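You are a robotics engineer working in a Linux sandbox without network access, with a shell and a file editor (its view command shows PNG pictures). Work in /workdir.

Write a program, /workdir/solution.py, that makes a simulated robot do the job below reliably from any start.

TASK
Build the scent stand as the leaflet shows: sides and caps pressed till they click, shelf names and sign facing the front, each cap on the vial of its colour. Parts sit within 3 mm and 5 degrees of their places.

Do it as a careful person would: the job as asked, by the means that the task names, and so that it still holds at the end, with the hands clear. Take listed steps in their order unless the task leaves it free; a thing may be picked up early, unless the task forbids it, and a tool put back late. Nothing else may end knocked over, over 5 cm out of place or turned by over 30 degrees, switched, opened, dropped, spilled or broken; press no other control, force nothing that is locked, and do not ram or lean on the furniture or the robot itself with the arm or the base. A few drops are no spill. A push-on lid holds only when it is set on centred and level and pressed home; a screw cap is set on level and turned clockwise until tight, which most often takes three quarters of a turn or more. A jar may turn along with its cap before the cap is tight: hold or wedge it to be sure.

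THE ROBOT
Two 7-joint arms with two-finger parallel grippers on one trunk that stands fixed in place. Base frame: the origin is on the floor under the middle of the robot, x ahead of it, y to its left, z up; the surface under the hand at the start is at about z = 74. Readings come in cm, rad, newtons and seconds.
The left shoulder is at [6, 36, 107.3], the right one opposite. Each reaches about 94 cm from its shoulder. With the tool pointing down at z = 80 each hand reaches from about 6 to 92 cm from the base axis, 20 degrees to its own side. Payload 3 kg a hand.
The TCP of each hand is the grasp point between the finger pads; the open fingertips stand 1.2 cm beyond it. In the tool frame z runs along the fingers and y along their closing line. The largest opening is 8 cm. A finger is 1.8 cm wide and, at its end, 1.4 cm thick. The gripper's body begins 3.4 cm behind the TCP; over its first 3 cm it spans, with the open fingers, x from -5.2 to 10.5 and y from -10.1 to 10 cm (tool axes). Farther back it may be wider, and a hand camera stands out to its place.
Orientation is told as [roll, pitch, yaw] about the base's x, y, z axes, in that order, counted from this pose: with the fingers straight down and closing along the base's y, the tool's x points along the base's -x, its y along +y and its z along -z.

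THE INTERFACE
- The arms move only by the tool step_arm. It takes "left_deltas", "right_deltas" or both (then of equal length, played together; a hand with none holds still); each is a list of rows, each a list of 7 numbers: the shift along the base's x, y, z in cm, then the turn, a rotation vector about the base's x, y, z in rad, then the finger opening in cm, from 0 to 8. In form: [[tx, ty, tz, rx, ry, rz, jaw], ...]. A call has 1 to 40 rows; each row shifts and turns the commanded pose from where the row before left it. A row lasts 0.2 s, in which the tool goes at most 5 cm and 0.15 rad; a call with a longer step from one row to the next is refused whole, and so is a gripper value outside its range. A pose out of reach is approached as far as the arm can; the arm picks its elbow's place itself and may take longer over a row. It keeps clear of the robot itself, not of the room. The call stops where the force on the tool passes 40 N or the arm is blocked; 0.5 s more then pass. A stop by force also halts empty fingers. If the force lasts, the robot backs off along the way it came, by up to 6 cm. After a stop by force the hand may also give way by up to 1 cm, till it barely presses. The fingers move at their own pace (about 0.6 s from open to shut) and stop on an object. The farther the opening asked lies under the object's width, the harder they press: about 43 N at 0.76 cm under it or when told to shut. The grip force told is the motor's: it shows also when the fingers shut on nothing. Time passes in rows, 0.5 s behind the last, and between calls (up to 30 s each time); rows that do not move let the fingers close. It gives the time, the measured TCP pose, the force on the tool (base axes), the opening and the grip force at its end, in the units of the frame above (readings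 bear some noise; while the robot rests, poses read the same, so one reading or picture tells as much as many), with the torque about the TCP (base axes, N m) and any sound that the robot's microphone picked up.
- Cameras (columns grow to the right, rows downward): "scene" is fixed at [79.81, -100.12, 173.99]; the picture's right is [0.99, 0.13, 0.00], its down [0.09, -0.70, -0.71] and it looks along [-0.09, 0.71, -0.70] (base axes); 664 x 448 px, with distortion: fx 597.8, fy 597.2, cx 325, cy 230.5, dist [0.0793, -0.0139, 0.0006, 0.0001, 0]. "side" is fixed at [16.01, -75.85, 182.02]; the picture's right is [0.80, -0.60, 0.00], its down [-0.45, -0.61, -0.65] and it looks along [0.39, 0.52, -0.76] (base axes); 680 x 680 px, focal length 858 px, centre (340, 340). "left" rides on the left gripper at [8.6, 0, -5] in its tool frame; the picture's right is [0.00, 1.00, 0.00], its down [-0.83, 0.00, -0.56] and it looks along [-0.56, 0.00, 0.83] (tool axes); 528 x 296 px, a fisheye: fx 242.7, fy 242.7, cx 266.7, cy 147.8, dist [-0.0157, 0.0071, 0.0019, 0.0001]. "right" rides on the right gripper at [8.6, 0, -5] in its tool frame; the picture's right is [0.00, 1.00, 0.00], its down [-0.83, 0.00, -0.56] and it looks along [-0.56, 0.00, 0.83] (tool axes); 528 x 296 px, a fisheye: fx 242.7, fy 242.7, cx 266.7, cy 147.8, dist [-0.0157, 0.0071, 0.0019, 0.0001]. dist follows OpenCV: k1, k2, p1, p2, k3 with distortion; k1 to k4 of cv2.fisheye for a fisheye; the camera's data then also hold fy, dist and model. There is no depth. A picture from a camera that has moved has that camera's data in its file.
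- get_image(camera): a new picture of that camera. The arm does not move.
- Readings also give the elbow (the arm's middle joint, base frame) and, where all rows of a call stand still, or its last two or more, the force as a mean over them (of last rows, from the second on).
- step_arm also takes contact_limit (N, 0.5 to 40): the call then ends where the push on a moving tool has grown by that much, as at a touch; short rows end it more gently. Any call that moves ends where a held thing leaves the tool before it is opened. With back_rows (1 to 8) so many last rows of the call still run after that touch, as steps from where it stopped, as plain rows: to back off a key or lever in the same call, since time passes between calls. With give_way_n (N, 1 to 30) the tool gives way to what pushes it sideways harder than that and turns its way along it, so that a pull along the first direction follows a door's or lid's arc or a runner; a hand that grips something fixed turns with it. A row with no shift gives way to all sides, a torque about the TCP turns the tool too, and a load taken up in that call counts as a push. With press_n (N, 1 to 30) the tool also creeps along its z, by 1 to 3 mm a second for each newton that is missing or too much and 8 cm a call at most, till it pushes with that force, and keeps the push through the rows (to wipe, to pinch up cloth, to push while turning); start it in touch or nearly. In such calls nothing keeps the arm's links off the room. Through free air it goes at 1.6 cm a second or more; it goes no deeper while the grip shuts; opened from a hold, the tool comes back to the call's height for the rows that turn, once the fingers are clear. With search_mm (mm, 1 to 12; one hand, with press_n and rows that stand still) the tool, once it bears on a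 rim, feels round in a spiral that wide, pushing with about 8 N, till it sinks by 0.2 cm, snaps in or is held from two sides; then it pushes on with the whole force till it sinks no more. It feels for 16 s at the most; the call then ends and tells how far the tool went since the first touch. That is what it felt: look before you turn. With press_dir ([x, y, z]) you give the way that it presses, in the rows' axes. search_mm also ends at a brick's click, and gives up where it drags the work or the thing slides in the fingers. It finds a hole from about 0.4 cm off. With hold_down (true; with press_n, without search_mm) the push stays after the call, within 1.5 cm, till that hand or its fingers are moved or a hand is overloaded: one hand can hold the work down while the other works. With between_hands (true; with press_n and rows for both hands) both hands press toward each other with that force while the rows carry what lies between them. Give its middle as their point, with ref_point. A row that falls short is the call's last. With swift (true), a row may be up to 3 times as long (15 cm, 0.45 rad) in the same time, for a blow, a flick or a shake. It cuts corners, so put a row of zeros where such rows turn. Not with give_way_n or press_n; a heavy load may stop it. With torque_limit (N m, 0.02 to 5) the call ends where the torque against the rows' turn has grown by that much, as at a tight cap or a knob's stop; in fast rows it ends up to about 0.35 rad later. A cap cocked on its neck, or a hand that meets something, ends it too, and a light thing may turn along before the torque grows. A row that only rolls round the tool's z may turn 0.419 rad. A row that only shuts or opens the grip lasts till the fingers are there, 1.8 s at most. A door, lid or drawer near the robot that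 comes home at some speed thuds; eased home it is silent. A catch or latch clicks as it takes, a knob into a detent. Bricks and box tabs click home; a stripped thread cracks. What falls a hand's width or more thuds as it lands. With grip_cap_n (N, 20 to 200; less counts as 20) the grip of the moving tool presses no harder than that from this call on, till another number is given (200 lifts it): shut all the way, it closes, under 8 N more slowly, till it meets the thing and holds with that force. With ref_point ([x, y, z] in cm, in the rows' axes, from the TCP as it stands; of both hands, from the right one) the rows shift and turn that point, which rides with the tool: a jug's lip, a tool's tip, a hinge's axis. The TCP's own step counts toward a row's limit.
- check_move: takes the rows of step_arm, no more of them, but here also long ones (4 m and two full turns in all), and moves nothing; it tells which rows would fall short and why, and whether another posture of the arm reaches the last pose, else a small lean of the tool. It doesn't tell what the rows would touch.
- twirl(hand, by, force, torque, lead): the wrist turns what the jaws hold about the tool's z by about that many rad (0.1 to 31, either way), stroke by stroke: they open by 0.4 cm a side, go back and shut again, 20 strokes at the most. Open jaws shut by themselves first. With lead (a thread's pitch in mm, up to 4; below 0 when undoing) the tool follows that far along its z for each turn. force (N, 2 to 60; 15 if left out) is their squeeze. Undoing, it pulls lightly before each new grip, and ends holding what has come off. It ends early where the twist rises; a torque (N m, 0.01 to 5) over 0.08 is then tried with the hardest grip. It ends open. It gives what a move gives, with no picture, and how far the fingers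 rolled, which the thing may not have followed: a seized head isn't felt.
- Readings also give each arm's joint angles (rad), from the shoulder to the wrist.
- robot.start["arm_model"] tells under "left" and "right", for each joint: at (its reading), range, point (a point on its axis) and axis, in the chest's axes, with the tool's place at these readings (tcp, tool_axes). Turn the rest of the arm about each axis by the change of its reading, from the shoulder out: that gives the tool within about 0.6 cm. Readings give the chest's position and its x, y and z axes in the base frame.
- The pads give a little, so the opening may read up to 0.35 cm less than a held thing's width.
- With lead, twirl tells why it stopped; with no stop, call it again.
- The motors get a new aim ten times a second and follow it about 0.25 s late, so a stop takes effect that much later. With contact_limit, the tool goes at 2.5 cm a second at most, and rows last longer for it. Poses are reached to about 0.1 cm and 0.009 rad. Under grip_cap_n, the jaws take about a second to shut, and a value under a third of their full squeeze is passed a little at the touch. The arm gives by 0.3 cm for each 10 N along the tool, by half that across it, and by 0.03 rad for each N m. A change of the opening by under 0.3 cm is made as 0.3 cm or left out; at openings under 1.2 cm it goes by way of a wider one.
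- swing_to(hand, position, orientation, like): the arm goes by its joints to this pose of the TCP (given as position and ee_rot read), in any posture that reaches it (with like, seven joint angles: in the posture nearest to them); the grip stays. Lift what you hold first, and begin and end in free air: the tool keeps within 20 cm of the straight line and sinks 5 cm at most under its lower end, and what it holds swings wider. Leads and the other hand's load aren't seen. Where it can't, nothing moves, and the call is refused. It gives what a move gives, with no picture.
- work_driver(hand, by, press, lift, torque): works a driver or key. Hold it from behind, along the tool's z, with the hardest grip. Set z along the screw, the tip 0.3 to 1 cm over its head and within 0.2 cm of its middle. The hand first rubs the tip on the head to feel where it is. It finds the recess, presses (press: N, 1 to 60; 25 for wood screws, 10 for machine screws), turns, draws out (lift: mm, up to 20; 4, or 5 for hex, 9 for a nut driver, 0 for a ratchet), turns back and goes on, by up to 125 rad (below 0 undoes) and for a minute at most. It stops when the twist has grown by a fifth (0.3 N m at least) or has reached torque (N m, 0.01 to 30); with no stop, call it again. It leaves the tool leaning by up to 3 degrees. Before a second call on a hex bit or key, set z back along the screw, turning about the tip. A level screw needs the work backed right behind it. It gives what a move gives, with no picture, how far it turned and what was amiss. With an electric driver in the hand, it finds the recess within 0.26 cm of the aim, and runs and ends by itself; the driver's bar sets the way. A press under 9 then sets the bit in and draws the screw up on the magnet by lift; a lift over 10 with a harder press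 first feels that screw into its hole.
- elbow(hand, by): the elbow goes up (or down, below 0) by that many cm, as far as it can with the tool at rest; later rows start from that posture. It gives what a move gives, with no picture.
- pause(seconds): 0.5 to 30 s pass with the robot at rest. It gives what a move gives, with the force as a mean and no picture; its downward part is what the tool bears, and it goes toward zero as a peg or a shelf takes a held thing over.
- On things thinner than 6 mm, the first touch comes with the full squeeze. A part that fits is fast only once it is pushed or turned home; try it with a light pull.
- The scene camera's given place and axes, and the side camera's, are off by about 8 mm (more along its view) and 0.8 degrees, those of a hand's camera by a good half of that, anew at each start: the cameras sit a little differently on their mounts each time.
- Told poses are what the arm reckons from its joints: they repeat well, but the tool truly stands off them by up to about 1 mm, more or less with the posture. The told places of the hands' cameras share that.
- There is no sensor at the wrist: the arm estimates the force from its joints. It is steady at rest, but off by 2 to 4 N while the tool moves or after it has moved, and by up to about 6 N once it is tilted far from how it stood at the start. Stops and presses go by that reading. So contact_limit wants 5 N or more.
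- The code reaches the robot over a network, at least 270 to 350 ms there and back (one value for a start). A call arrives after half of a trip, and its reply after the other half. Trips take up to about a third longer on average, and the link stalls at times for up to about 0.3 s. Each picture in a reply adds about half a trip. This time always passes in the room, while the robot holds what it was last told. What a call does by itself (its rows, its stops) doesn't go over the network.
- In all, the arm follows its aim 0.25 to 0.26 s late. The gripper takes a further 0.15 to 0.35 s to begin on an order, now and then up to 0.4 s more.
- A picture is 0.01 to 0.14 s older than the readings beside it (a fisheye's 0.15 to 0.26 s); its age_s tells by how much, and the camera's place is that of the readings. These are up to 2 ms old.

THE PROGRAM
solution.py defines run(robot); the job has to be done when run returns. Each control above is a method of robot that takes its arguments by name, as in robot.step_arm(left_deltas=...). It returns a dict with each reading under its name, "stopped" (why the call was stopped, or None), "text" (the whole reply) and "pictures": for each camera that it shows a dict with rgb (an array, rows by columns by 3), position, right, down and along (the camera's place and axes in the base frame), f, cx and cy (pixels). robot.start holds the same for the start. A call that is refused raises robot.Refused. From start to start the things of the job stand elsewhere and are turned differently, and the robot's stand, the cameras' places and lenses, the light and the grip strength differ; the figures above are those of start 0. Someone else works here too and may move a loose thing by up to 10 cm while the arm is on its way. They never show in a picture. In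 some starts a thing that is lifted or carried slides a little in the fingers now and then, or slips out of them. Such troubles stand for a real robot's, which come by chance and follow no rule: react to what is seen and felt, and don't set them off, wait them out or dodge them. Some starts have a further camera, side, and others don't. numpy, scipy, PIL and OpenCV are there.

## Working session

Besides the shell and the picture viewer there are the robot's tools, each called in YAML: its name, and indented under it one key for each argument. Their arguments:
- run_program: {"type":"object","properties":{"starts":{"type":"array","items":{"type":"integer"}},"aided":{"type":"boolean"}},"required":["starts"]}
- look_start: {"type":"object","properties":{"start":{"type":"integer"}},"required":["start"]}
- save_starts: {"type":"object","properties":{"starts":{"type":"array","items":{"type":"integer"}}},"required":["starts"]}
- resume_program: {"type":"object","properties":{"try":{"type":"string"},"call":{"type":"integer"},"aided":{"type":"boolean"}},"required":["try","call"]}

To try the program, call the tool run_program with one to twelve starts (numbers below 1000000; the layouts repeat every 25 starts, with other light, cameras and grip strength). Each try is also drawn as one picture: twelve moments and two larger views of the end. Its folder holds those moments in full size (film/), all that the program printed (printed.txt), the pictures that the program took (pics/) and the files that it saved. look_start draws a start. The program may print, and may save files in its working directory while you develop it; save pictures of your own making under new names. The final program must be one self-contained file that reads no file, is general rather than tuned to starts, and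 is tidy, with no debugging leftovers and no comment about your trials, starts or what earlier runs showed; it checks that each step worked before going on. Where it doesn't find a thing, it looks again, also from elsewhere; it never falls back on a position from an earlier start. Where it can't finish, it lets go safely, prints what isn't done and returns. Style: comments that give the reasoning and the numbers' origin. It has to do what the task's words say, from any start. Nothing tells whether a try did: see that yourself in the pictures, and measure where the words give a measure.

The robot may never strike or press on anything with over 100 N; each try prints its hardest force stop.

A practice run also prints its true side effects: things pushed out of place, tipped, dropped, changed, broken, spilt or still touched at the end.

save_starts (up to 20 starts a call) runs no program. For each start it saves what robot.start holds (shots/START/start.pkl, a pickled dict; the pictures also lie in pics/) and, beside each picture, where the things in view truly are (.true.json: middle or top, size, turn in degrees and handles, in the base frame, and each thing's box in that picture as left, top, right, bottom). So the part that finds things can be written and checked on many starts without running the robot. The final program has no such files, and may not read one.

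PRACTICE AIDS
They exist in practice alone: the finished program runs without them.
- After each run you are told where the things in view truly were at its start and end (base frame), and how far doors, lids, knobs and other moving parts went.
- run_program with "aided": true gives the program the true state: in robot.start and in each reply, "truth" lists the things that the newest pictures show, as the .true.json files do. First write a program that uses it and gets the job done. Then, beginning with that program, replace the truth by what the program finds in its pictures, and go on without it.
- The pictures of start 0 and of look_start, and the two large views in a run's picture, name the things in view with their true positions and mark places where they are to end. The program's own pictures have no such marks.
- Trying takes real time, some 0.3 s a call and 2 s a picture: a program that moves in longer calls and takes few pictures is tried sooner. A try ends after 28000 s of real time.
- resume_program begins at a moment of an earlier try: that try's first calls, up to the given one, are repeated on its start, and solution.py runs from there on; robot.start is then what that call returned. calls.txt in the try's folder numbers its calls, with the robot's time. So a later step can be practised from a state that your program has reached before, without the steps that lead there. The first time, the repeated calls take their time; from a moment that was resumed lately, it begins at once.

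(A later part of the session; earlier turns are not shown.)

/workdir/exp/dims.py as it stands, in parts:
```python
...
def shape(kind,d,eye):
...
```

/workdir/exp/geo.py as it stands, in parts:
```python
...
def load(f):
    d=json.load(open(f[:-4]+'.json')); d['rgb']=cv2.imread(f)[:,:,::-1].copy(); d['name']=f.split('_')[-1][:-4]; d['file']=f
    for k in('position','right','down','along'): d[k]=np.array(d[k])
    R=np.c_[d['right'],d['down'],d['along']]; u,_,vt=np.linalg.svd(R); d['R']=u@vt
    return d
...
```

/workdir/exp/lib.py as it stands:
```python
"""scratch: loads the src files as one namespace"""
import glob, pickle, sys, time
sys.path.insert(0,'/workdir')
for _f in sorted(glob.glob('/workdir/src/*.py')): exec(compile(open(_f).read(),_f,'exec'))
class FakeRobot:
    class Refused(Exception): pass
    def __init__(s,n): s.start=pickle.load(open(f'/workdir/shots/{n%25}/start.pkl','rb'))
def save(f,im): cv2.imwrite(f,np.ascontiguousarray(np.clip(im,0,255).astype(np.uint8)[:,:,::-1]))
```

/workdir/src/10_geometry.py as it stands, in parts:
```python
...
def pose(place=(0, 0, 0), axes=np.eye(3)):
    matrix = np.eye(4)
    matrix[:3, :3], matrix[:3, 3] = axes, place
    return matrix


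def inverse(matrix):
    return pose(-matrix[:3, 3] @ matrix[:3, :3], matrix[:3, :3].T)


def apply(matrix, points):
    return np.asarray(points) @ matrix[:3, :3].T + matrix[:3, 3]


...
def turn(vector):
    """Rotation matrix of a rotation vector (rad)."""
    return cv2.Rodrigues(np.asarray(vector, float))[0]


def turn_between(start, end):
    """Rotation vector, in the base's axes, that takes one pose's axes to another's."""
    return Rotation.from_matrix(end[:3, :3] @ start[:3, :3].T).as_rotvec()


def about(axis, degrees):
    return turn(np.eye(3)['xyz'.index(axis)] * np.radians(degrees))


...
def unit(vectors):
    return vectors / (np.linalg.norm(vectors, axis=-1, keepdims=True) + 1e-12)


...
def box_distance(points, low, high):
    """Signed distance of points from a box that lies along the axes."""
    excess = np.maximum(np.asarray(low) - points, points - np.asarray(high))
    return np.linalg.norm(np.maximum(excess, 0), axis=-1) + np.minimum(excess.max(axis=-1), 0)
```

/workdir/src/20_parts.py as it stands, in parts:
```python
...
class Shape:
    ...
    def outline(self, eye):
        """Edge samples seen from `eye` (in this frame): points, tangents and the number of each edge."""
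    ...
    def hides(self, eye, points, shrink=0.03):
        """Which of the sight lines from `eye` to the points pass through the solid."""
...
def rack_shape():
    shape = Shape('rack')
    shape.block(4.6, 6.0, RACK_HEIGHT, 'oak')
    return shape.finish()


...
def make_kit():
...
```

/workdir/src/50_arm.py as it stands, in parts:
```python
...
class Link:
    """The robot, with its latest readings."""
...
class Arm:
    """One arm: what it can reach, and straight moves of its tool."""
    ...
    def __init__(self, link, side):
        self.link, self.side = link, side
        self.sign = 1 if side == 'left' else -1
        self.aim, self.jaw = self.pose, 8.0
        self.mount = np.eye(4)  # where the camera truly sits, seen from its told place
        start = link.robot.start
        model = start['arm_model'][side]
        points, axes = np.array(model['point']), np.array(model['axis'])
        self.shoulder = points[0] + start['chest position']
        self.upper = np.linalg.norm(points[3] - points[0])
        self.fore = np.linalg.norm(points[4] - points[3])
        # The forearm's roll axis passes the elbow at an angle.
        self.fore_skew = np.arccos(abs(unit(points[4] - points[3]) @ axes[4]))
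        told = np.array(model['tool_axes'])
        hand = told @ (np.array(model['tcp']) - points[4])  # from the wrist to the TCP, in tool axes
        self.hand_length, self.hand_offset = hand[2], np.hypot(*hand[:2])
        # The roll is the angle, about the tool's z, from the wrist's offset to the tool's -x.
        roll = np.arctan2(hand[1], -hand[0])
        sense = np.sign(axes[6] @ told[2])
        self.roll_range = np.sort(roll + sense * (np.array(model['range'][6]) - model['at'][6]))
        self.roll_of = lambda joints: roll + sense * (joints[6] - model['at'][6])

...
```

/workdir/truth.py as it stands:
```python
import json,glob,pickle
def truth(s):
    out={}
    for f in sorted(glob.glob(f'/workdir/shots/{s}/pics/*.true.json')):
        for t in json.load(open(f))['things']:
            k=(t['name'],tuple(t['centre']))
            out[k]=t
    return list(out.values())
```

View /workdir/v/m.png

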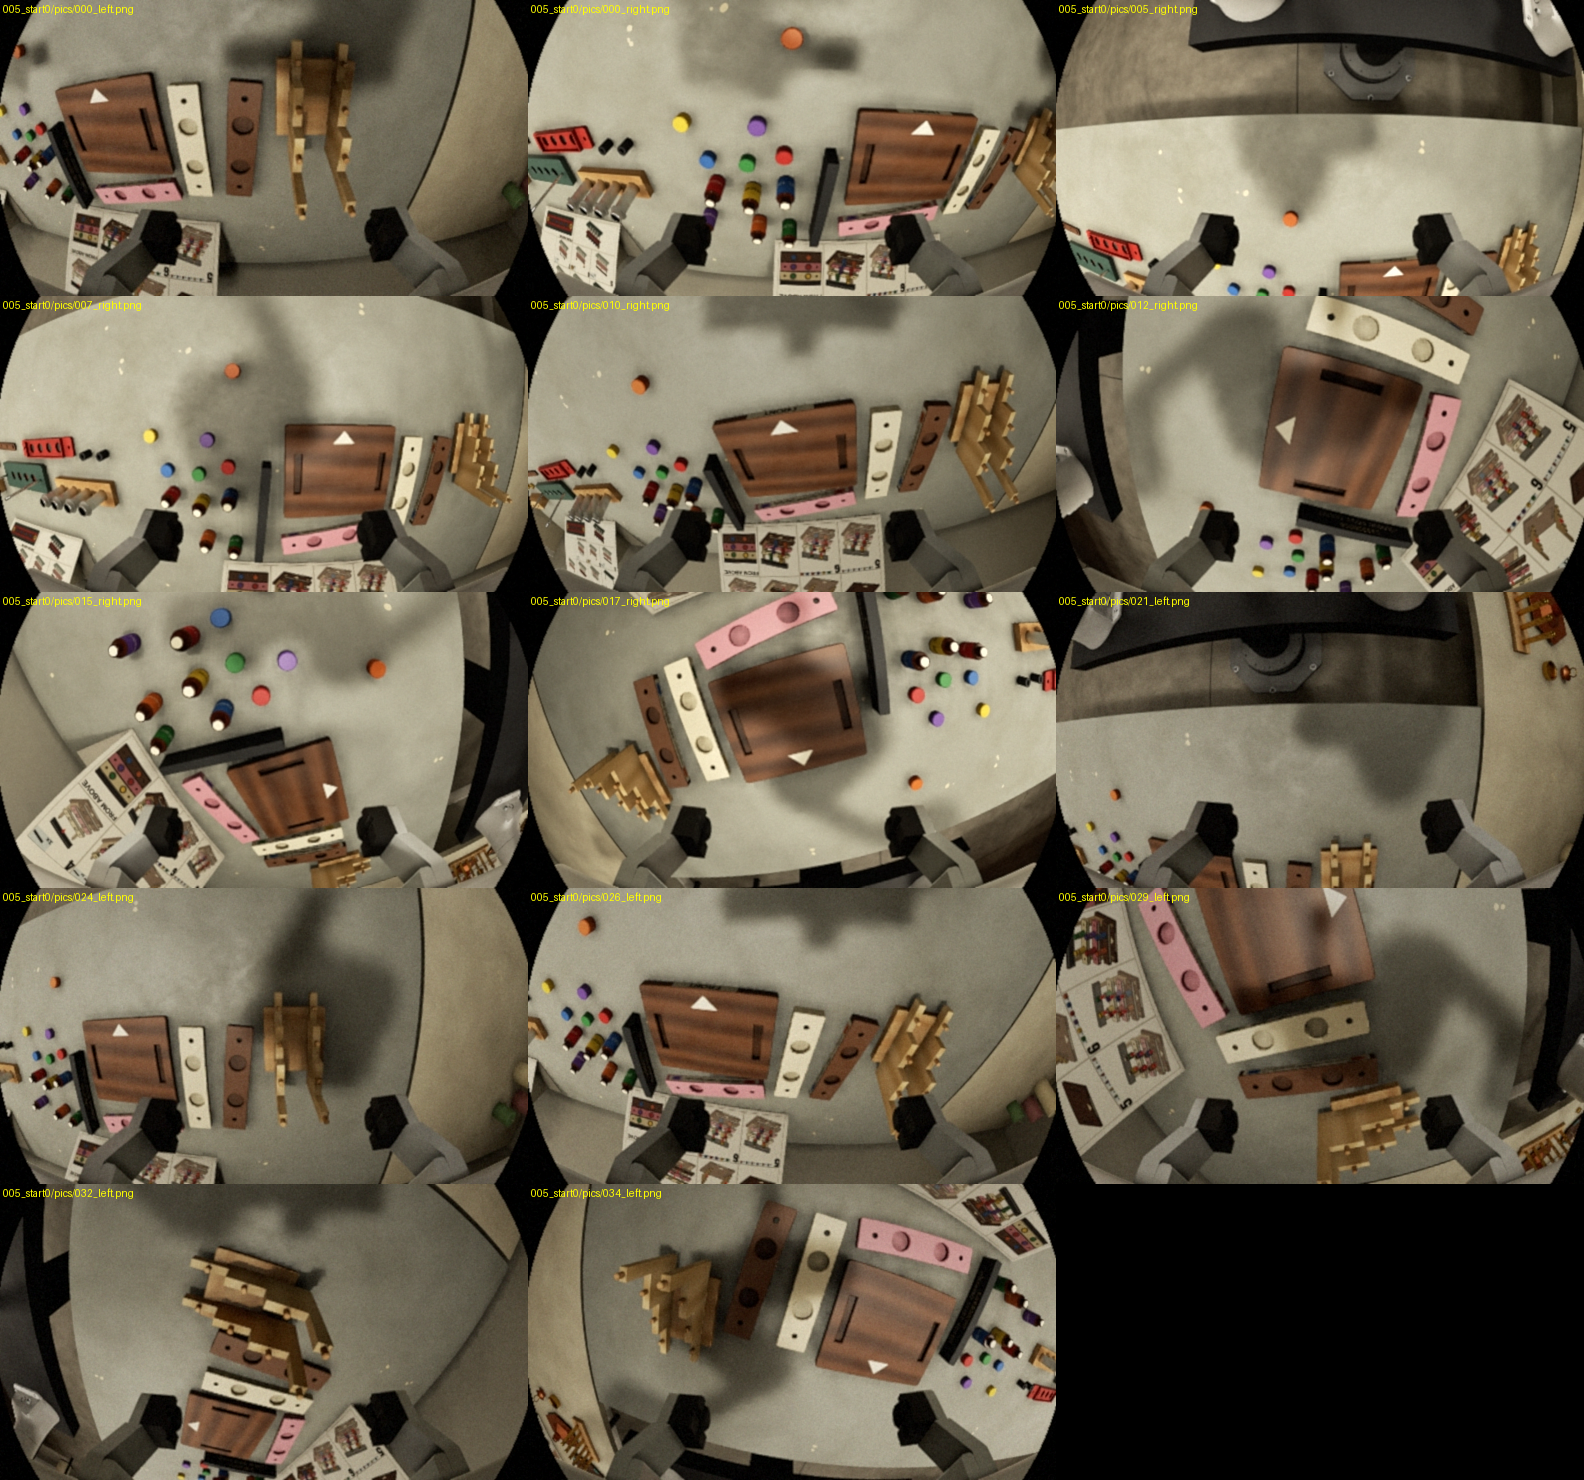

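```bash
cd /workdir; cat > src/25_gripper.py <<'E'
# ---------------------------------------------------------------------------
# The gripper's shape, in the tool frame (from the robot's description and its own pictures)
# ---------------------------------------------------------------------------

FINGERTIP = 1.2  # beyond the TCP


def finger_boxes(opening):
    """One finger, on the +y side: the slim end, then the shank that thickens outward."""
    inner = opening / 2
    return [((-0.9, inner, -0.6), (0.9, inner + 1.4, FINGERTIP)),
            ((-1.0, inner, -1.5), (1.0, inner + 2.0, -0.6)),
            ((-1.1, inner, -3.4), (1.1, inner + 2.6, -1.5))]


BODY_BOXES = (((-2.2, -10.3, -6.0), (2.2, 10.3, -3.4)),    # the body widens toward the wrist
              ((-3.2, -10.3, -11.0), (3.2, 10.3, -6.0)),
              ((-5.4, -2.0, -8.6), (0, 2.0, -4.6)),        # the box on its back
              ((7.4, -1.5, -8.5), (11.4, 1.5, -4.9)),      # the camera
              ((0, -1.5, -10.5), (10.5, 1.5, -7.0)),       # the camera's stalk
              ((-5.0, -5.0, -24.0), (5.0, 5.0, -11.0)))    # flange and last link


def gripper_distance(points, opening):
    """Distance of points in the tool frame from the fingers and from the rest of the gripper."""
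    points = points.copy()
    points[..., 1] = np.abs(points[..., 1])
    return tuple(np.min([box_distance(points, *box) for box in boxes], axis=0)
                 for boxes in (finger_boxes(opening), BODY_BOXES))


E
cat > src/30_sight.py <<'E'
# ---------------------------------------------------------------------------
# Sight: pictures of the hand cameras, and fitting the parts' edges to them
# ---------------------------------------------------------------------------

class View:
    """One picture of a hand camera."""

    FIELD = 250  # px from the centre; beyond it the fisheye's picture darkens

    def __init__(self, arm, picture, tool, opening):
        self.arm, self.tool = arm, tool
        axes = Rotation.from_matrix(np.c_[picture['right'], picture['down'], picture['along']]).as_matrix()
        self.told = pose(picture['position'], axes)
        self.wobble = np.eye(4)  # error of this one reading of the arm's pose
        self.focal = np.array([picture['f'], picture['fy']])
        self.centre = np.array([picture['cx'], picture['cy']])
        self.distortion = [*picture['dist'][::-1], 1]
        self.rgb = cv2.GaussianBlur(picture['rgb'].astype(np.float32), (0, 0), 0.5)
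        self.size = np.array(self.rgb.shape[1::-1])
        self.usable = np.zeros(self.rgb.shape[:2], np.uint8)
        cv2.circle(self.usable, tuple(int(c) for c in self.size // 2), self.FIELD, 1, -1)
        self.usable[:4] = self.usable[-4:] = 0
        for (low, high), mirror in itertools.product(finger_boxes(opening), ((1, 1, 1), (1, -1, 1))):
            ticks = [np.linspace(a - 0.1, b + 0.1, 3) for a, b in zip(low, high)]
            self.paint(self.usable, apply(tool, np.array(list(itertools.product(*ticks))) * mirror), 0)

    @property
    def camera(self):
        return self.told @ self.wobble @ self.arm.mount

    def project(self, points):
        local = apply(inverse(self.camera), points)
        radial = np.hypot(local[..., 0], local[..., 1]) + 1e-9
        angle = np.minimum(np.arctan2(radial, local[..., 2]), 1.4)  # beyond this all is out of the picture
        scale = angle * np.polyval(self.distortion, angle ** 2) / radial
        return local[..., :2] * scale[..., None] * self.focal + self.centre

    def paint(self, image, points, value):
        """Fill the outline that a convex set of points has in the picture."""
        cv2.fillConvexPoly(image, cv2.convexHull(np.round(self.project(points)).astype(np.int32)), value)

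    def at(self, image, pixels):
        """Values of an image at the nearest pixels; its border stands for all outside."""
        columns, rows = np.moveaxis(np.clip(np.round(pixels), 0, self.size - 1).astype(int), -1, 0)
        return image[rows, columns]

    def shows(self, points, things):
        """Which points are in the picture, with neither the fingers nor one of the things before them."""
        shown = self.at(self.usable, self.project(points)) > 0
        eye = self.camera[:3, 3]
        for thing in things:
            into = inverse(thing.pose)
            if shown.any():
                shown[shown] = ~thing.shape.hides(apply(into, eye), apply(into, points[shown]))
        return shown

    def edge_samples(self, things):
        """Points on the things' visible edges that have no parallel edge so near that the two would blur.

        Gives the points, the edges' normals in the picture, and the index of each point's thing.
        """
        parts = []
        for index, thing in enumerate(things):
            points, tangents, numbers = thing.shape.outline(apply(inverse(thing.pose), self.camera[:3, 3]))
            parts.append((apply(thing.pose, points), tangents @ thing.pose[:3, :3].T, numbers + 1000 * index))
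        points, tangents, numbers = (np.concatenate(part) for part in zip(*parts))
        shown = self.shows(points, things)
        points, tangents, numbers = points[shown], tangents[shown], numbers[shown]
        pixels = self.project(points)
        normals = unit(self.project(points + 0.01 * tangents) - pixels)[:, ::-1] * (-1, 1)
        first, second = cKDTree(pixels).query_pairs(6, output_type='ndarray').T
        close = ((numbers[first] != numbers[second])
                 & (np.abs((normals[first] * normals[second]).sum(axis=1)) > 0.8)
                 & (np.abs(((pixels[first] - pixels[second]) * normals[first]).sum(axis=1)) < 2.5))
        alone = np.ones(len(points), bool)
        alone[first[close]] = alone[second[close]] = False
        return points[alone], normals[alone], numbers[alone] // 1000

    def edge_offsets(self, points, normals, reach):
        """How far along its normal the picture's edge lies from each point (px), and a weight from 0 to 1."""
        steps = np.arange(-reach - 1.5, reach + 1.51, 0.5)
        line = self.project(points)[:, None] + normals[:, None] * steps[:, None]
        profile = 0
        for aside in (-1, 0, 1):
            where = (line + aside * normals[:, None, ::-1] * (-1, 1)).astype(np.float32)
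            profile = profile + cv2.remap(self.rgb, where[..., 0], where[..., 1], cv2.INTER_CUBIC) / 3
        slope, steps = np.linalg.norm(profile[:, 4:] - profile[:, :-4], axis=2) / 2, steps[3:-3]
        before, here, after = slope[:, :-2], slope[:, 1:-1], slope[:, 2:]
        peaks = here * (here >= before) * (here > after)
        best = np.arange(len(points)), np.argmax(peaks * np.exp(-(steps / reach) ** 2), axis=1)
        between = 0.25 * (before - after) / np.minimum(before - 2 * here + after, -1e-6)
        # Grain gives slopes of up to 3 levels a pixel; a clear edge has 15 or more.
        return (steps + np.clip(between, -0.5, 0.5))[best], np.clip((peaks[best] - 3) / 12, 0, 1)

    def pull(self, points, normals):
        """How each point's picture moves along its normal as the point moves along x, y and z (px/cm)."""
        moved = self.project(points[:, None] + 0.01 * np.eye(3)) - self.project(points)[:, None]
        return (moved * normals[:, None]).sum(axis=2) / 0.01


def twist(values):
    return pose(values[:3], turn(values[3:]))


def leverage(pull, points, frame):
    """Change of the edge offsets with the shift and turn of a frame that carries the points."""
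    return np.c_[pull @ frame[:3, :3], np.cross(points - frame[:3, 3], pull) @ frame[:3, :3]]


class Body:
    """Things that move as one in a fit, and how far they may: shifts (cm) and turns (rad) in a frame."""

    def __init__(self, things, slack, frame=None):
        self.things, self.slack = things, np.array(slack, float)
        self.frame = pose(things[0].middle) if frame is None else frame
        self.moved = np.zeros(6)
        self.support = self.samples = 0  # share of the edge samples that met an edge, and their number

    def move(self, values):
        motion = self.frame @ twist(values) @ inverse(self.frame)
        for thing in self.things:
            thing.pose = motion @ thing.pose
        self.frame, self.moved = motion @ self.frame, self.moved + values


MOUNT_SLACK = np.repeat([0.5, 0.01], 3)     # as the robot's description gives it
WOBBLE_SLACK = np.repeat([0.04, 0.0015], 3)


def as_values(matrix):
    return np.r_[matrix[:3, 3], turn_between(np.eye(4), matrix)]


def fit(views, bodies, things, reaches, calibrate=False):
    """Move the bodies till their edges lie on the pictures' edges.

    `things` are all that may be in view.  Each round looks for edges within one of `reaches` (px).
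    With `calibrate`, the cameras' mounts are fitted too.
    """
    arms = list({view.arm: None for view in views}) if calibrate else []
    wobbling = views if len(views) > 1 else []
    slack = np.concatenate([body.slack for body in bodies] + [MOUNT_SLACK] * len(arms) + [WOBBLE_SLACK] * len(wobbling))
    block = {item: slice(6 * k, 6 * k + 6) for k, item in enumerate(bodies + arms + wobbling)}
    owner = np.array([next((k for k, body in enumerate(bodies) if thing in body.things), -1) for thing in things])
    for reach in reaches:
        rows = []
        for view in views:
            points, normals, index = view.edge_samples(things)
            points, normals, owners = (values[owner[index] >= 0] for values in (points, normals, owner[index]))
            if not len(points):
                continue
            pull = view.pull(points, normals)
            change = np.zeros((len(points), len(slack)))
            for k in np.unique(owners):
                change[owners == k, block[bodies[k]]] = leverage(pull[owners == k], points[owners == k], bodies[k].frame)
            for item in {view, view.arm} & block.keys():
                change[:, block[item]] = -leverage(pull, points, view.camera)
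            rows.append((change, *view.edge_offsets(points, normals, reach), owners))
        if not rows:
            return
        change, offsets, strengths, owners = (np.concatenate(part) for part in zip(*rows))
        gone = np.concatenate([body.moved for body in bodies] + [as_values(arm.mount) for arm in arms]
                              + [as_values(view.wobble) for view in wobbling])
        step = np.zeros(len(slack))
        for _ in range(5):  # least squares, reweighted so that stray edges count for little
            errors = offsets - change @ step
            weighted = change.T * (strengths / (1 + (errors / (0.3 * reach)) ** 2) ** 2)
            step = np.linalg.solve(weighted @ change + np.diag(slack ** -2), weighted @ offsets - gone / slack ** 2)
        for k, body in enumerate(bodies):
            body.move(step[block[body]])
            body.samples = int((owners == k).sum())
            body.support = ((np.abs(errors) < 1) & (strengths > 0.1) & (owners == k)).sum() / max(body.samples, 1)
        for arm in arms:
            arm.mount = arm.mount @ twist(step[block[arm]])
        for view in wobbling:
            view.wobble = view.wobble @ twist(step[block[view]])


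E
cat >> exp/lib.py <<'E'
from truth import truth
def load_survey(s,run='005'):
    link=Link(FakeRobot(s)); arms={k:Arm(link,k) for k in('left','right')}
    raw=pickle.load(open(glob.glob(f'/workdir/runs/{run}_start{s}/views.pkl')[0],'rb'))
    return arms,[View(arms[side],p,T,o) for side,p,T,o in raw]
def true_kit(s):
    kit=make_kit(); n=0; sides=[]
    for t in truth(s):
        name={'stand board':'board','name board':'sign'}.get(t['name'],t['name']); z=74
        if name=='stepped side': name=('first side','second side')[n]; n+=1; z=75.6; sides.append(t)
        if name in kit: kit[name].pose=pose((*t['centre'][:2],z),about('z',t['yaw']))
    if len(sides)==2: kit['rack'].pose=pose((*np.mean([t['centre'][:2] for t in sides],0),74),about('z',sides[0]['yaw']))
    return kit
def overlay(v,things,scale=2):
    im=cv2.resize(v.rgb*(0.6+0.4*v.usable[...,None]).astype(np.float32),None,fx=scale,fy=scale,interpolation=cv2.INTER_CUBIC)
    P,N,I=v.edge_samples(things)
    if len(P):
        off,w=v.edge_offsets(P,N,2.5)
        for u,o,ww in zip((v.project(P)+.5)*scale-.5,off,w): im[int(round(u[1])),int(round(u[0]))]=(0,255,0) if abs(o)<1 and ww>.1 else (255,0,255)
    return im
E
cat > exp/t_fit.py <<'E'
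from exp.lib import *
NOM=pose((8.635,0,-5.12),np.c_[[0,1,0],[-.8269,0,-.5624],[-.5624,0,.8269]])
for s in map(int,sys.argv[1:]):
  for mode in('cam','tool','mean'):
    arms,V=load_survey(s); kit=true_kit(s); T=[t for t in kit.values() if t.pose is not None]; p0={t.name:t.pose.copy() for t in T}
    for v in V:
        alt=v.tool@NOM
        if mode=='tool': v.told=alt
        if mode=='mean': v.told=v.told@twist(.5*as_values(inverse(v.told)@alt))
    B=[Body([t],(.1,.1,1e-3,1e-4,1e-4,.01)) for t in T]
    t0=time.time(); fit(V,B,T,(9,7,5,4),True)
    B=[Body([t],(1,1,.3 if t.kind=='side' else 1e-3,1e-4,1e-4,.05)) for t in T]
    fit(V,B,T,(3,3,2.5,2.5),True)
    W=np.array([as_values(v.wobble) for v in V]); E=np.array([t.pose[:3,3]-p0[t.name][:3,3] for t in T])
    print(s,mode,'%.1fs'%(time.time()-t0),'wob',W.std(0).round(4),'err',E[:,:2].mean(0).round(2),E[:,:2].std(0).round(3),'sup %.2f'%np.mean([b.support for b in B]))
  print([as_values(a.mount).round(3) for a in arms.values()], [(b.things[0].name[:8],round(float(b.support),2)) for b in B], kit['first side'].pose[2,3])
save('v/a.png',np.vstack([np.hstack([overlay(V[i],T,1.5) for i in r]) for r in((3,4),(10,11))]))
E
python -m exp.t_fit 3 7 0
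```

```text
3 cam 2.2s wob [0.0159 0.0143 0.0185 0.0005 0.0005 0.0006] err [0.04 0.08] [0.096 0.229] sup 0.92
3 tool 2.0s wob [0.0158 0.0162 0.0223 0.0006 0.0009 0.0007] err [-0.02  0.04] [0.111 0.23 ] sup 0.92
3 mean 2.0s wob [0.0142 0.0133 0.0198 0.0005 0.0006 0.0005] err [0.01 0.06] [0.1   0.229] sup 0.92
[array([ 0.643,  0.271, -0.487,  0.001, -0.001,  0.001]), array([ 0.194,  0.032, -0.024,  0.001,  0.002, -0.001])] [('board', 0.91), ('rack', 0.74), ('sign', 0.97), ('first si', 0.87), ('second s', 0.91), ('brown sh', 0.96), ('orange v', 0.98), ('orange c', 0.97), ('blue via', 0.89), ('blue cap', 0.97), ('pink she', 0.97), ('red vial', 0.79), ('red cap', 0.96), ('purple v', 0.86), ('cream sh', 0.98), ('yellow v', 0.99), ('green vi', 0.87)] 75.57112471527564
7 cam 2.3s wob [0.0317 0.0327 0.0294 0.0009 0.0013 0.0005] err [-0.05 -0.05] [0.083 0.214] sup 0.92
7 tool 2.3s wob [0.0134 0.0204 0.0201 0.0009 0.0007 0.0009] err [-0.02 -0.06] [0.062 0.205] sup 0.92
7 mean 2.3s wob [0.021  0.0249 0.0238 0.0008 0.0008 0.0006] err [-0.04 -0.06] [0.073 0.21 ] sup 0.92
[array([ 0.007, -0.191,  0.426,  0.005, -0.002, -0.008]), array([-0.078, -0.05 ,  0.081, -0.   ,  0.003,  0.006])] [('board', 0.95), ('rack', 0.88), ('sign', 0.95), ('first si', 0.89), ('second s', 0.9), ('brown sh', 0.93), ('orange v', 0.97), ('orange c', 0.99), ('blue via', 0.81), ('blue cap', 0.95), ('pink she', 0.98), ('red vial', 0.77), ('red cap', 0.97), ('purple v', 0.88), ('cream sh', 0.95), ('yellow v', 0.98), ('green vi', 0.82)] 75.61249942216487
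0 cam 2.1s wob [0.022  0.0195 0.0335 0.0009 0.0016 0.001 ] err [ 0.06 -0.01] [0.068 0.124] sup 0.91
0 tool 2.1s wob [0.0135 0.0149 0.0231 0.0008 0.0009 0.0014] err [ 0.01 -0.  ] [0.044 0.136] sup 0.91
0 mean 2.1s wob [0.0164 0.0157 0.0275 0.0008 0.0011 0.0011] err [ 0.04 -0.  ] [0.049 0.129] sup 0.91
[array([-0.212,  0.599,  0.651, -0.003,  0.003,  0.009]), array([ 0.002,  0.247,  0.087, -0.004, -0.006,  0.001])] [('board', 0.92), ('rack', 0.62), ('sign', 0.96), ('first si', 0.88), ('second s', 0.91), ('brown sh', 0.93), ('orange v', 0.96), ('orange c', 1.0), ('blue via', 0.89), ('blue cap', 0.98), ('pink she', 0.97), ('red vial', 0.86), ('red cap', 0.96), ('purple v', 0.82), ('cream sh', 0.97), ('yellow v', 0.99), ('green vi', 0.91)] 75.5946217971877
```

View /workdir/v/a.png

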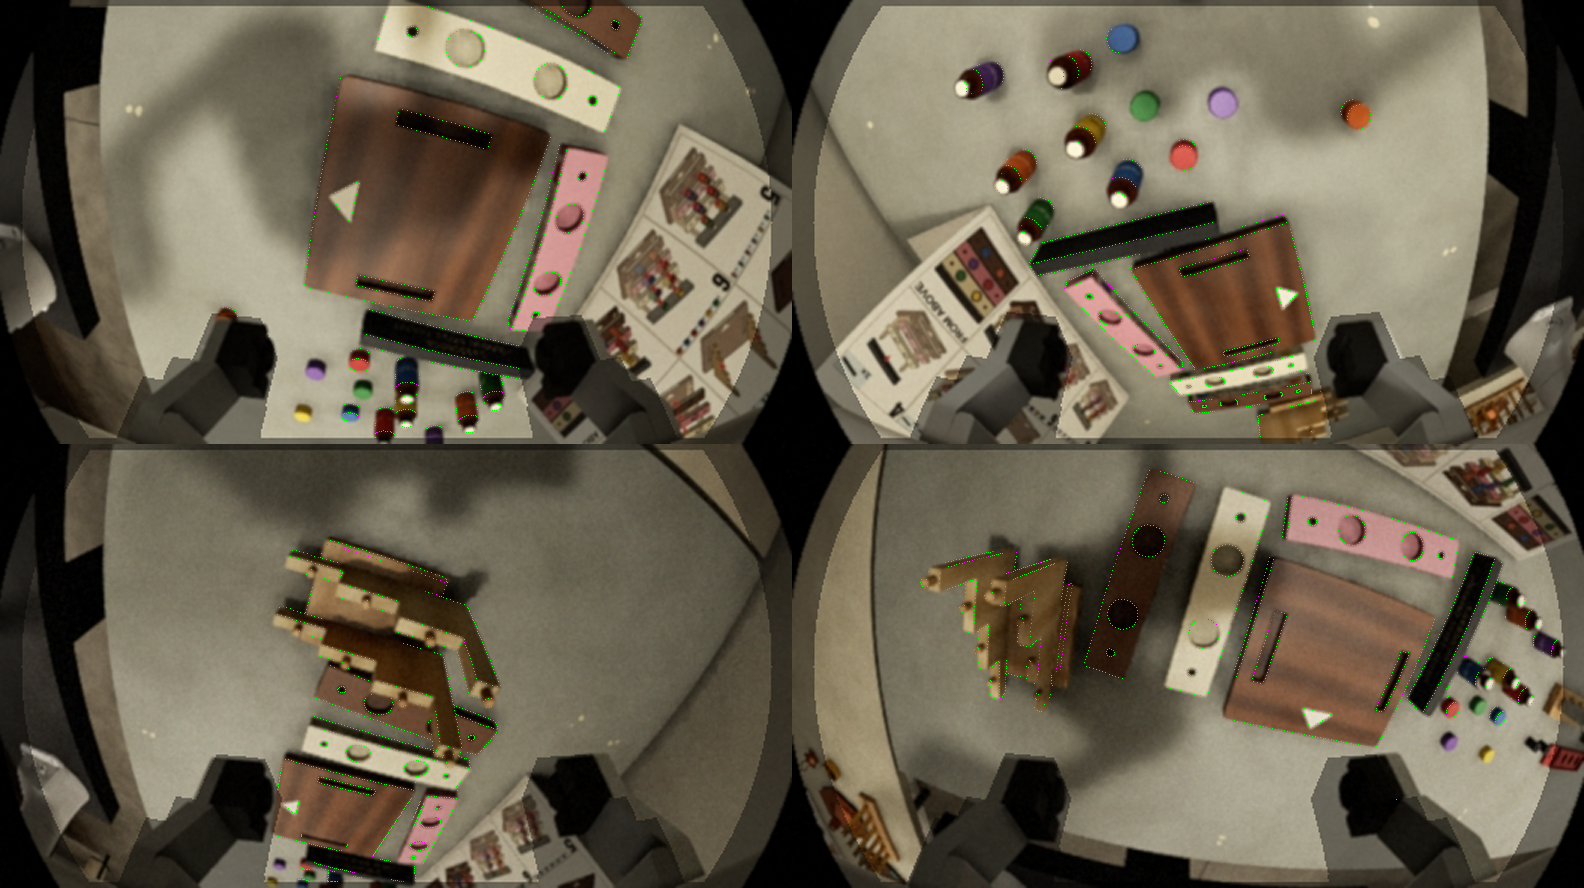

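```bash
cd /workdir; cat > exp/t_fit.py <<'E'
from exp.lib import *
NOM=pose((8.635,0,-5.12),np.c_[[0,1,0],[-.8269,0,-.5624],[-.5624,0,.8269]])
out={}
for s in map(int,sys.argv[1:]):
    arms,V=load_survey(s); kit=true_kit(s); T=[t for t in kit.values() if t.pose is not None]; p0={t.name:t.pose.copy() for t in T}
    for v in V: v.told=v.told@twist(.5*as_values(inverse(v.told)@v.tool@NOM))
    fit(V,[Body([t],(.1,.1,1e-3,1e-4,1e-4,.01)) for t in T if t.kind!='rack'],T,(9,7,5,4),True)
    B=[Body([t],(1,1,.3 if t.kind=='side' else 1e-3,1e-4,1e-4,.05)) for t in T]
    fit(V,B,T,(6,4,3,3,2.5,2.5),True)
    E={t.name:t.pose[:3,3]-p0[t.name][:3,3] for t in T}
    print(s,len(T),'mean',np.median([e[:2] for e in E.values()],0).round(2),{k:e[:2].round(2).tolist() for k,e in E.items() if np.abs(e).max()>.15},'rack',[round(b.support,2) for b in B if b.things[0].kind=='rack'])
    out[s]=({t.name:t.pose for t in T},{k:a.mount for k,a in arms.items()},[v.told@v.wobble for v in V])
pickle.dump(out,open('exp/fitted.pkl','wb'))
E
python -m exp.t_fit 0 1 2 3 4 5 6 7 8 9 10 11
```

```text
0 17 mean [ 0.03 -0.03] {'rack': [0.01, 0.47], 'purple vial': [0.07, -0.16]} rack [np.float64(0.62)]
1 17 mean [-0.15 -0.05] {'sign': [-0.15, -0.05], 'orange vial': [-0.16, -0.19], 'orange cap': [-0.22, -0.0], 'blue vial': [-0.19, -0.06], 'blue cap': [-0.31, -0.04], 'pink shelf': [-0.15, -0.09], 'red vial': [-0.14, -0.22], 'red cap': [-0.18, -0.12], 'purple vial': [-0.2, -0.2], 'yellow vial': [-0.16, -0.19], 'green vial': [-0.05, -0.25]} rack [np.float64(0.52)]
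2 17 mean [-0.01  0.01] {'rack': [-0.27, -0.84]} rack [np.float64(0.98)]
3 17 mean [-0.01  0.02] {'rack': [-0.4, -0.7]} rack [np.float64(0.97)]
4 17 mean [-0.02 -0.01] {'rack': [-0.14, -0.88]} rack [np.float64(0.95)]
5 17 mean [ 0.06 -0.03] {'rack': [-0.04, -0.81], 'red vial': [0.02, -0.18], 'purple vial': [0.06, -0.16]} rack [np.float64(0.95)]
6 17 mean [ 0.01 -0.02] {'rack': [0.07, -0.88]} rack [np.float64(0.94)]
7 17 mean [-0.06  0.01] {'rack': [0.06, 0.53], 'blue cap': [-0.2, 0.04], 'red vial': [-0.08, -0.16], 'purple vial': [-0.01, -0.17]} rack [np.float64(0.6)]
8 17 mean [-0.02  0.05] {'rack': [-0.11, 0.18]} rack [np.float64(0.52)]
9 17 mean [0.04 0.03] {'rack': [-0.06, -0.56], 'purple vial': [0.15, -0.05]} rack [np.float64(0.54)]
10 17 mean [-0.01  0.01] {'rack': [-0.49, -0.64]} rack [np.float64(0.96)]
11 17 mean [ 0.02 -0.01] {'rack': [-0.15, 0.32]} rack [np.float64(0.54)]
```

```bash
cd /workdir; sed -i 's/shape.block(4.6, 6.0, RACK_HEIGHT/shape.block(5.45, 6.0, RACK_HEIGHT/' src/20_parts.py; python -m exp.t_fit 0 1 2 3 4 5 6 7 8 9 10 11 | sed 's/{.*}//' | tr '\n' ' '
cat >> exp/lib.py <<'E'
def load_fitted(s):
    arms,V=load_survey(s); P,M,C=pickle.load(open('/workdir/exp/fitted.pkl','rb'))[s]; kit=make_kit()
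    for k,p in P.items(): kit[k].pose=p
    for k,m in M.items(): arms[k].mount=m
    for v,c in zip(V,C): v.told=c
    return arms,V,kit
E
cat > exp/t_col.py <<'E'
from exp.lib import *
from collections import defaultdict
def tones(v):
    logs=np.log(v.rgb+10); t=np.dstack([logs[...,0]-logs[...,1],logs[...,2]-logs[...,1],np.log(v.rgb.mean(2)+10)])
    g=np.array(list(itertools.product(np.arange(30,90,1.),np.arange(-50,50,1.),[74]))); px=v.project(g); px=px[v.at(v.usable,px)>0]
    m=np.zeros(v.usable.shape,np.uint8); v.paint(m,g,1); s=t[(m&v.usable)>0]
    H,ea,eb=np.histogram2d(s[:,0],s[:,1],100,[[-.5,.5],[-.7,.3]]); i,j=np.unravel_index(ndimage.gaussian_filter(H,2).argmax(),H.shape)
    c=np.array([ea[i],eb[j]])+.005; w=(np.linalg.norm(t[...,:2]-c,axis=2)<.05)*(m&v.usable)
    L=np.median(t[...,2][w>0]); w=w.astype(np.float32)
    loc=(cv2.GaussianBlur(w*t[...,2],(0,0),25)+.01*L)/(cv2.GaussianBlur(w,(0,0),25)+.01)
    t[...,:2]-=c; t[...,2]-=loc
    return t,c,L
D=defaultdict(list); ims=[]
for s in range(12):
    arms,V,kit=load_fitted(s); T=[t for t in kit.values() if t.pose is not None]; cs=[]
    for v in V:
        t,c,L=tones(v); cs.append([*c,L])
        for th in T:
            sh=th.shape; P=apply(th.pose,sh.skin); N=sh.normals@th.pose[:3,:3].T; d=v.camera[:3,3]-P
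            ok=((unit(d)*N).sum(1)>.45)&(np.linalg.norm(d,axis=1)<55)&(cKDTree(sh.edge_points).query(sh.skin)[0]>.4)&(P[:,2]>74.3); ok[ok]=v.shows(P[ok],T)
            for col in np.unique(sh.colours[ok]):
                for up in(0,1):
                    k=ok&(sh.colours==col)&((N[:,2]>.5)==up)
                    if k.sum()>2: D[(th.kind,str(col),up)].append([s,*np.median(v.at(t,v.project(P[k])),0)])
    cs=np.array(cs); print(s,cs[:6].mean(0).round(2),cs[:6].std(0).round(2),cs[6:].mean(0).round(2))
    ims.append(np.hstack([V[4].rgb[:,60:460],V[11].rgb[:,60:460]]))
for k in sorted(D):
    a=np.array(D[k])[:,1:]; print(k,len(a),*[np.percentile(a[:,i],[3,50,97]).round(2) for i in range(3)])
save('v/a.png',np.vstack([np.hstack(ims[i:i+2]) for i in range(2,12,2)]))
E
python -m exp.t_col
```

```text
0 17 mean [ 0.03 -0.02]  rack [np.float64(0.96)] 1 17 mean [-0.15 -0.04]  rack [np.float64(0.92)] 2 17 mean [-0.01  0.01]  rack [np.float64(0.98)] 3 17 mean [-0.02  0.04]  rack [np.float64(0.97)] 4 17 mean [-0.02 -0.01]  rack [np.float64(0.95)] 5 17 mean [ 0.06 -0.02]  rack [np.float64(0.94)] 6 17 mean [ 0.01 -0.02]  rack [np.float64(0.92)] 7 17 mean [-0.06  0.01]  rack [np.float64(0.91)] 8 17 mean [-0.01  0.05]  rack [np.float64(0.94)] 9 17 mean [0.03 0.03]  rack [np.float64(0.97)] 10 17 mean [-0.01  0.03]  rack [np.float64(0.95)] 11 17 mean [ 0.02 -0.01]  rack [np.float64(0.95)] 0 [ 0.04 -0.15  5.08] [0.   0.01 0.07] [ 0.04 -0.15  4.88]
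1 [ 0.   -0.1   4.95] [0.   0.   0.04] [ 0.04 -0.13  4.86]
2 [-0.02 -0.05  5.21] [0.   0.   0.03] [-0.04 -0.04  5.22]
3 [ 0.02 -0.09  5.35] [0.   0.   0.03] [ 0.01 -0.09  5.17]
4 [ 0.02 -0.13  4.99] [0.01 0.   0.04] [ 0.05 -0.16  4.82]
5 [-0.01 -0.07  5.19] [0.   0.   0.04] [ 0.01 -0.08  5.17]
6 [-0.02 -0.12  4.78] [0.   0.   0.03] [-0.04 -0.09  4.78]
7 [ 0.03 -0.12  5.11] [0.01 0.02 0.1 ] [ 0.04 -0.16  5.09]
8 [ 0.01 -0.16  5.14] [0.   0.01 0.05] [ 0.02 -0.14  4.97]
9 [ 0.03 -0.13  5.02] [0.   0.01 0.06] [ 0.04 -0.13  5.02]
10 [ 0.06 -0.14  5.07] [0.   0.01 0.06] [ 0.02 -0.12  4.98]
11 [ 0.   -0.07  5.05] [0.   0.   0.06] [-0.02 -0.07  5.01]
('board', 'walnut', 0) 45 [0.1  0.19 0.37] [-0.32 -0.14 -0.04] [-2.3  -1.39 -0.74]
('board', 'walnut', 1) 141 [0.2  0.31 0.39] [-0.27 -0.17 -0.07] [-0.69 -0.44 -0.11]
('cap', 'blue', 0) 43 [-0.51 -0.37 -0.1 ] [0.31 0.47 0.63] [-1.74 -1.46 -1.12]
('cap', 'blue', 1) 61 [-0.51 -0.39 -0.22] [0.31 0.44 0.58] [-0.34 -0.16  0.17]
('cap', 'orange', 0) 43 [0.58 0.72 0.84] [-0.76 -0.56 -0.34] [-1.66 -1.33 -0.98]
('cap', 'orange', 1) 74 [0.32 0.45 0.66] [-0.63 -0.46 -0.28] [-0.27 -0.12  0.07]
('cap', 'red', 0) 55 [0.65 0.96 1.26] [-0.18 -0.09  0.02] [-1.94 -1.52 -1.07]
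('cap', 'red', 1) 95 [0.57 0.92 1.14] [-0.05 -0.    0.03] [-0.42 -0.23  0.04]
('rack', 'oak', 0) 50 [0.24 0.3  0.35] [-0.56 -0.49 -0.37] [-1.18 -0.89 -0.58]
('rack', 'oak', 1) 84 [0.16 0.24 0.32] [-0.46 -0.33 -0.25] [-0.66 -0.05  0.06]
('shelf', 'brown', 0) 62 [0.06 0.11 0.47] [-0.38 -0.13 -0.04] [-2.17 -1.01 -0.55]
('shelf', 'brown', 1) 98 [0.25 0.34 0.39] [-0.29 -0.22 -0.11] [-0.95 -0.51 -0.32]
('shelf', 'cream', 0) 55 [0.06 0.08 0.13] [-0.36 -0.17 -0.14] [-1.6  -0.71 -0.4 ]
('shelf', 'cream', 1) 110 [-0.    0.02  0.07] [-0.15 -0.02  0.02] [0.15 0.3  0.6 ]
('shelf', 'pink', 0) 67 [0.09 0.18 0.62] [-0.13 -0.06  0.11] [-1.58 -0.57 -0.3 ]
('shelf', 'pink', 1) 112 [0.17 0.26 0.42] [0.08 0.13 0.14] [0.11 0.27 0.5 ]
('side', 'beech', 0) 153 [0.17 0.24 0.32] [-0.56 -0.39 -0.31] [-0.85 -0.36 -0.07]
('side', 'beech', 1) 160 [0.08 0.12 0.21] [-0.34 -0.23 -0.16] [-0.2   0.21  0.35]
('side', 'oak', 0) 110 [0.25 0.3  0.42] [-0.74 -0.5  -0.37] [-0.99 -0.51 -0.25]
('sign', 'black', 0) 66 [-0.03  0.04  0.09] [-0.09 -0.02  0.06] [-2.2  -1.91 -1.67]
('sign', 'black', 1) 101 [-0.03 -0.    0.01] [0.   0.05 0.07] [-0.82 -0.59 -0.36]
('vial', 'blue', 0) 70 [-0.51 -0.36 -0.15] [0.36 0.51 0.6 ] [-1.82 -1.21 -0.75]
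('vial', 'glass', 0) 310 [0.29 0.63 0.82] [-0.43 -0.17  0.04] [-2.28 -1.97 -1.59]
('vial', 'glass', 1) 404 [0.16 0.64 0.82] [-0.69 -0.25  0.04] [-1.97 -1.6  -0.69]
('vial', 'green', 0) 59 [-0.84 -0.66 -0.43] [-0.75 -0.65 -0.42] [-1.9  -1.4  -1.01]
('vial', 'orange', 0) 53 [0.68 0.75 0.87] [-0.8  -0.68 -0.37] [-1.43 -0.89 -0.69]
('vial', 'purple', 0) 43 [0.32 0.4  0.45] [0.57 0.71 0.84] [-1.45 -1.08 -0.84]
('vial', 'red', 0) 43 [0.98 1.24 1.41] [-0.18 -0.09  0.01] [-1.62 -1.35 -1.02]
('vial', 'yellow', 0) 60 [0.19 0.22 0.27] [-1.31 -1.19 -0.88] [-1.27 -0.78 -0.42]
```

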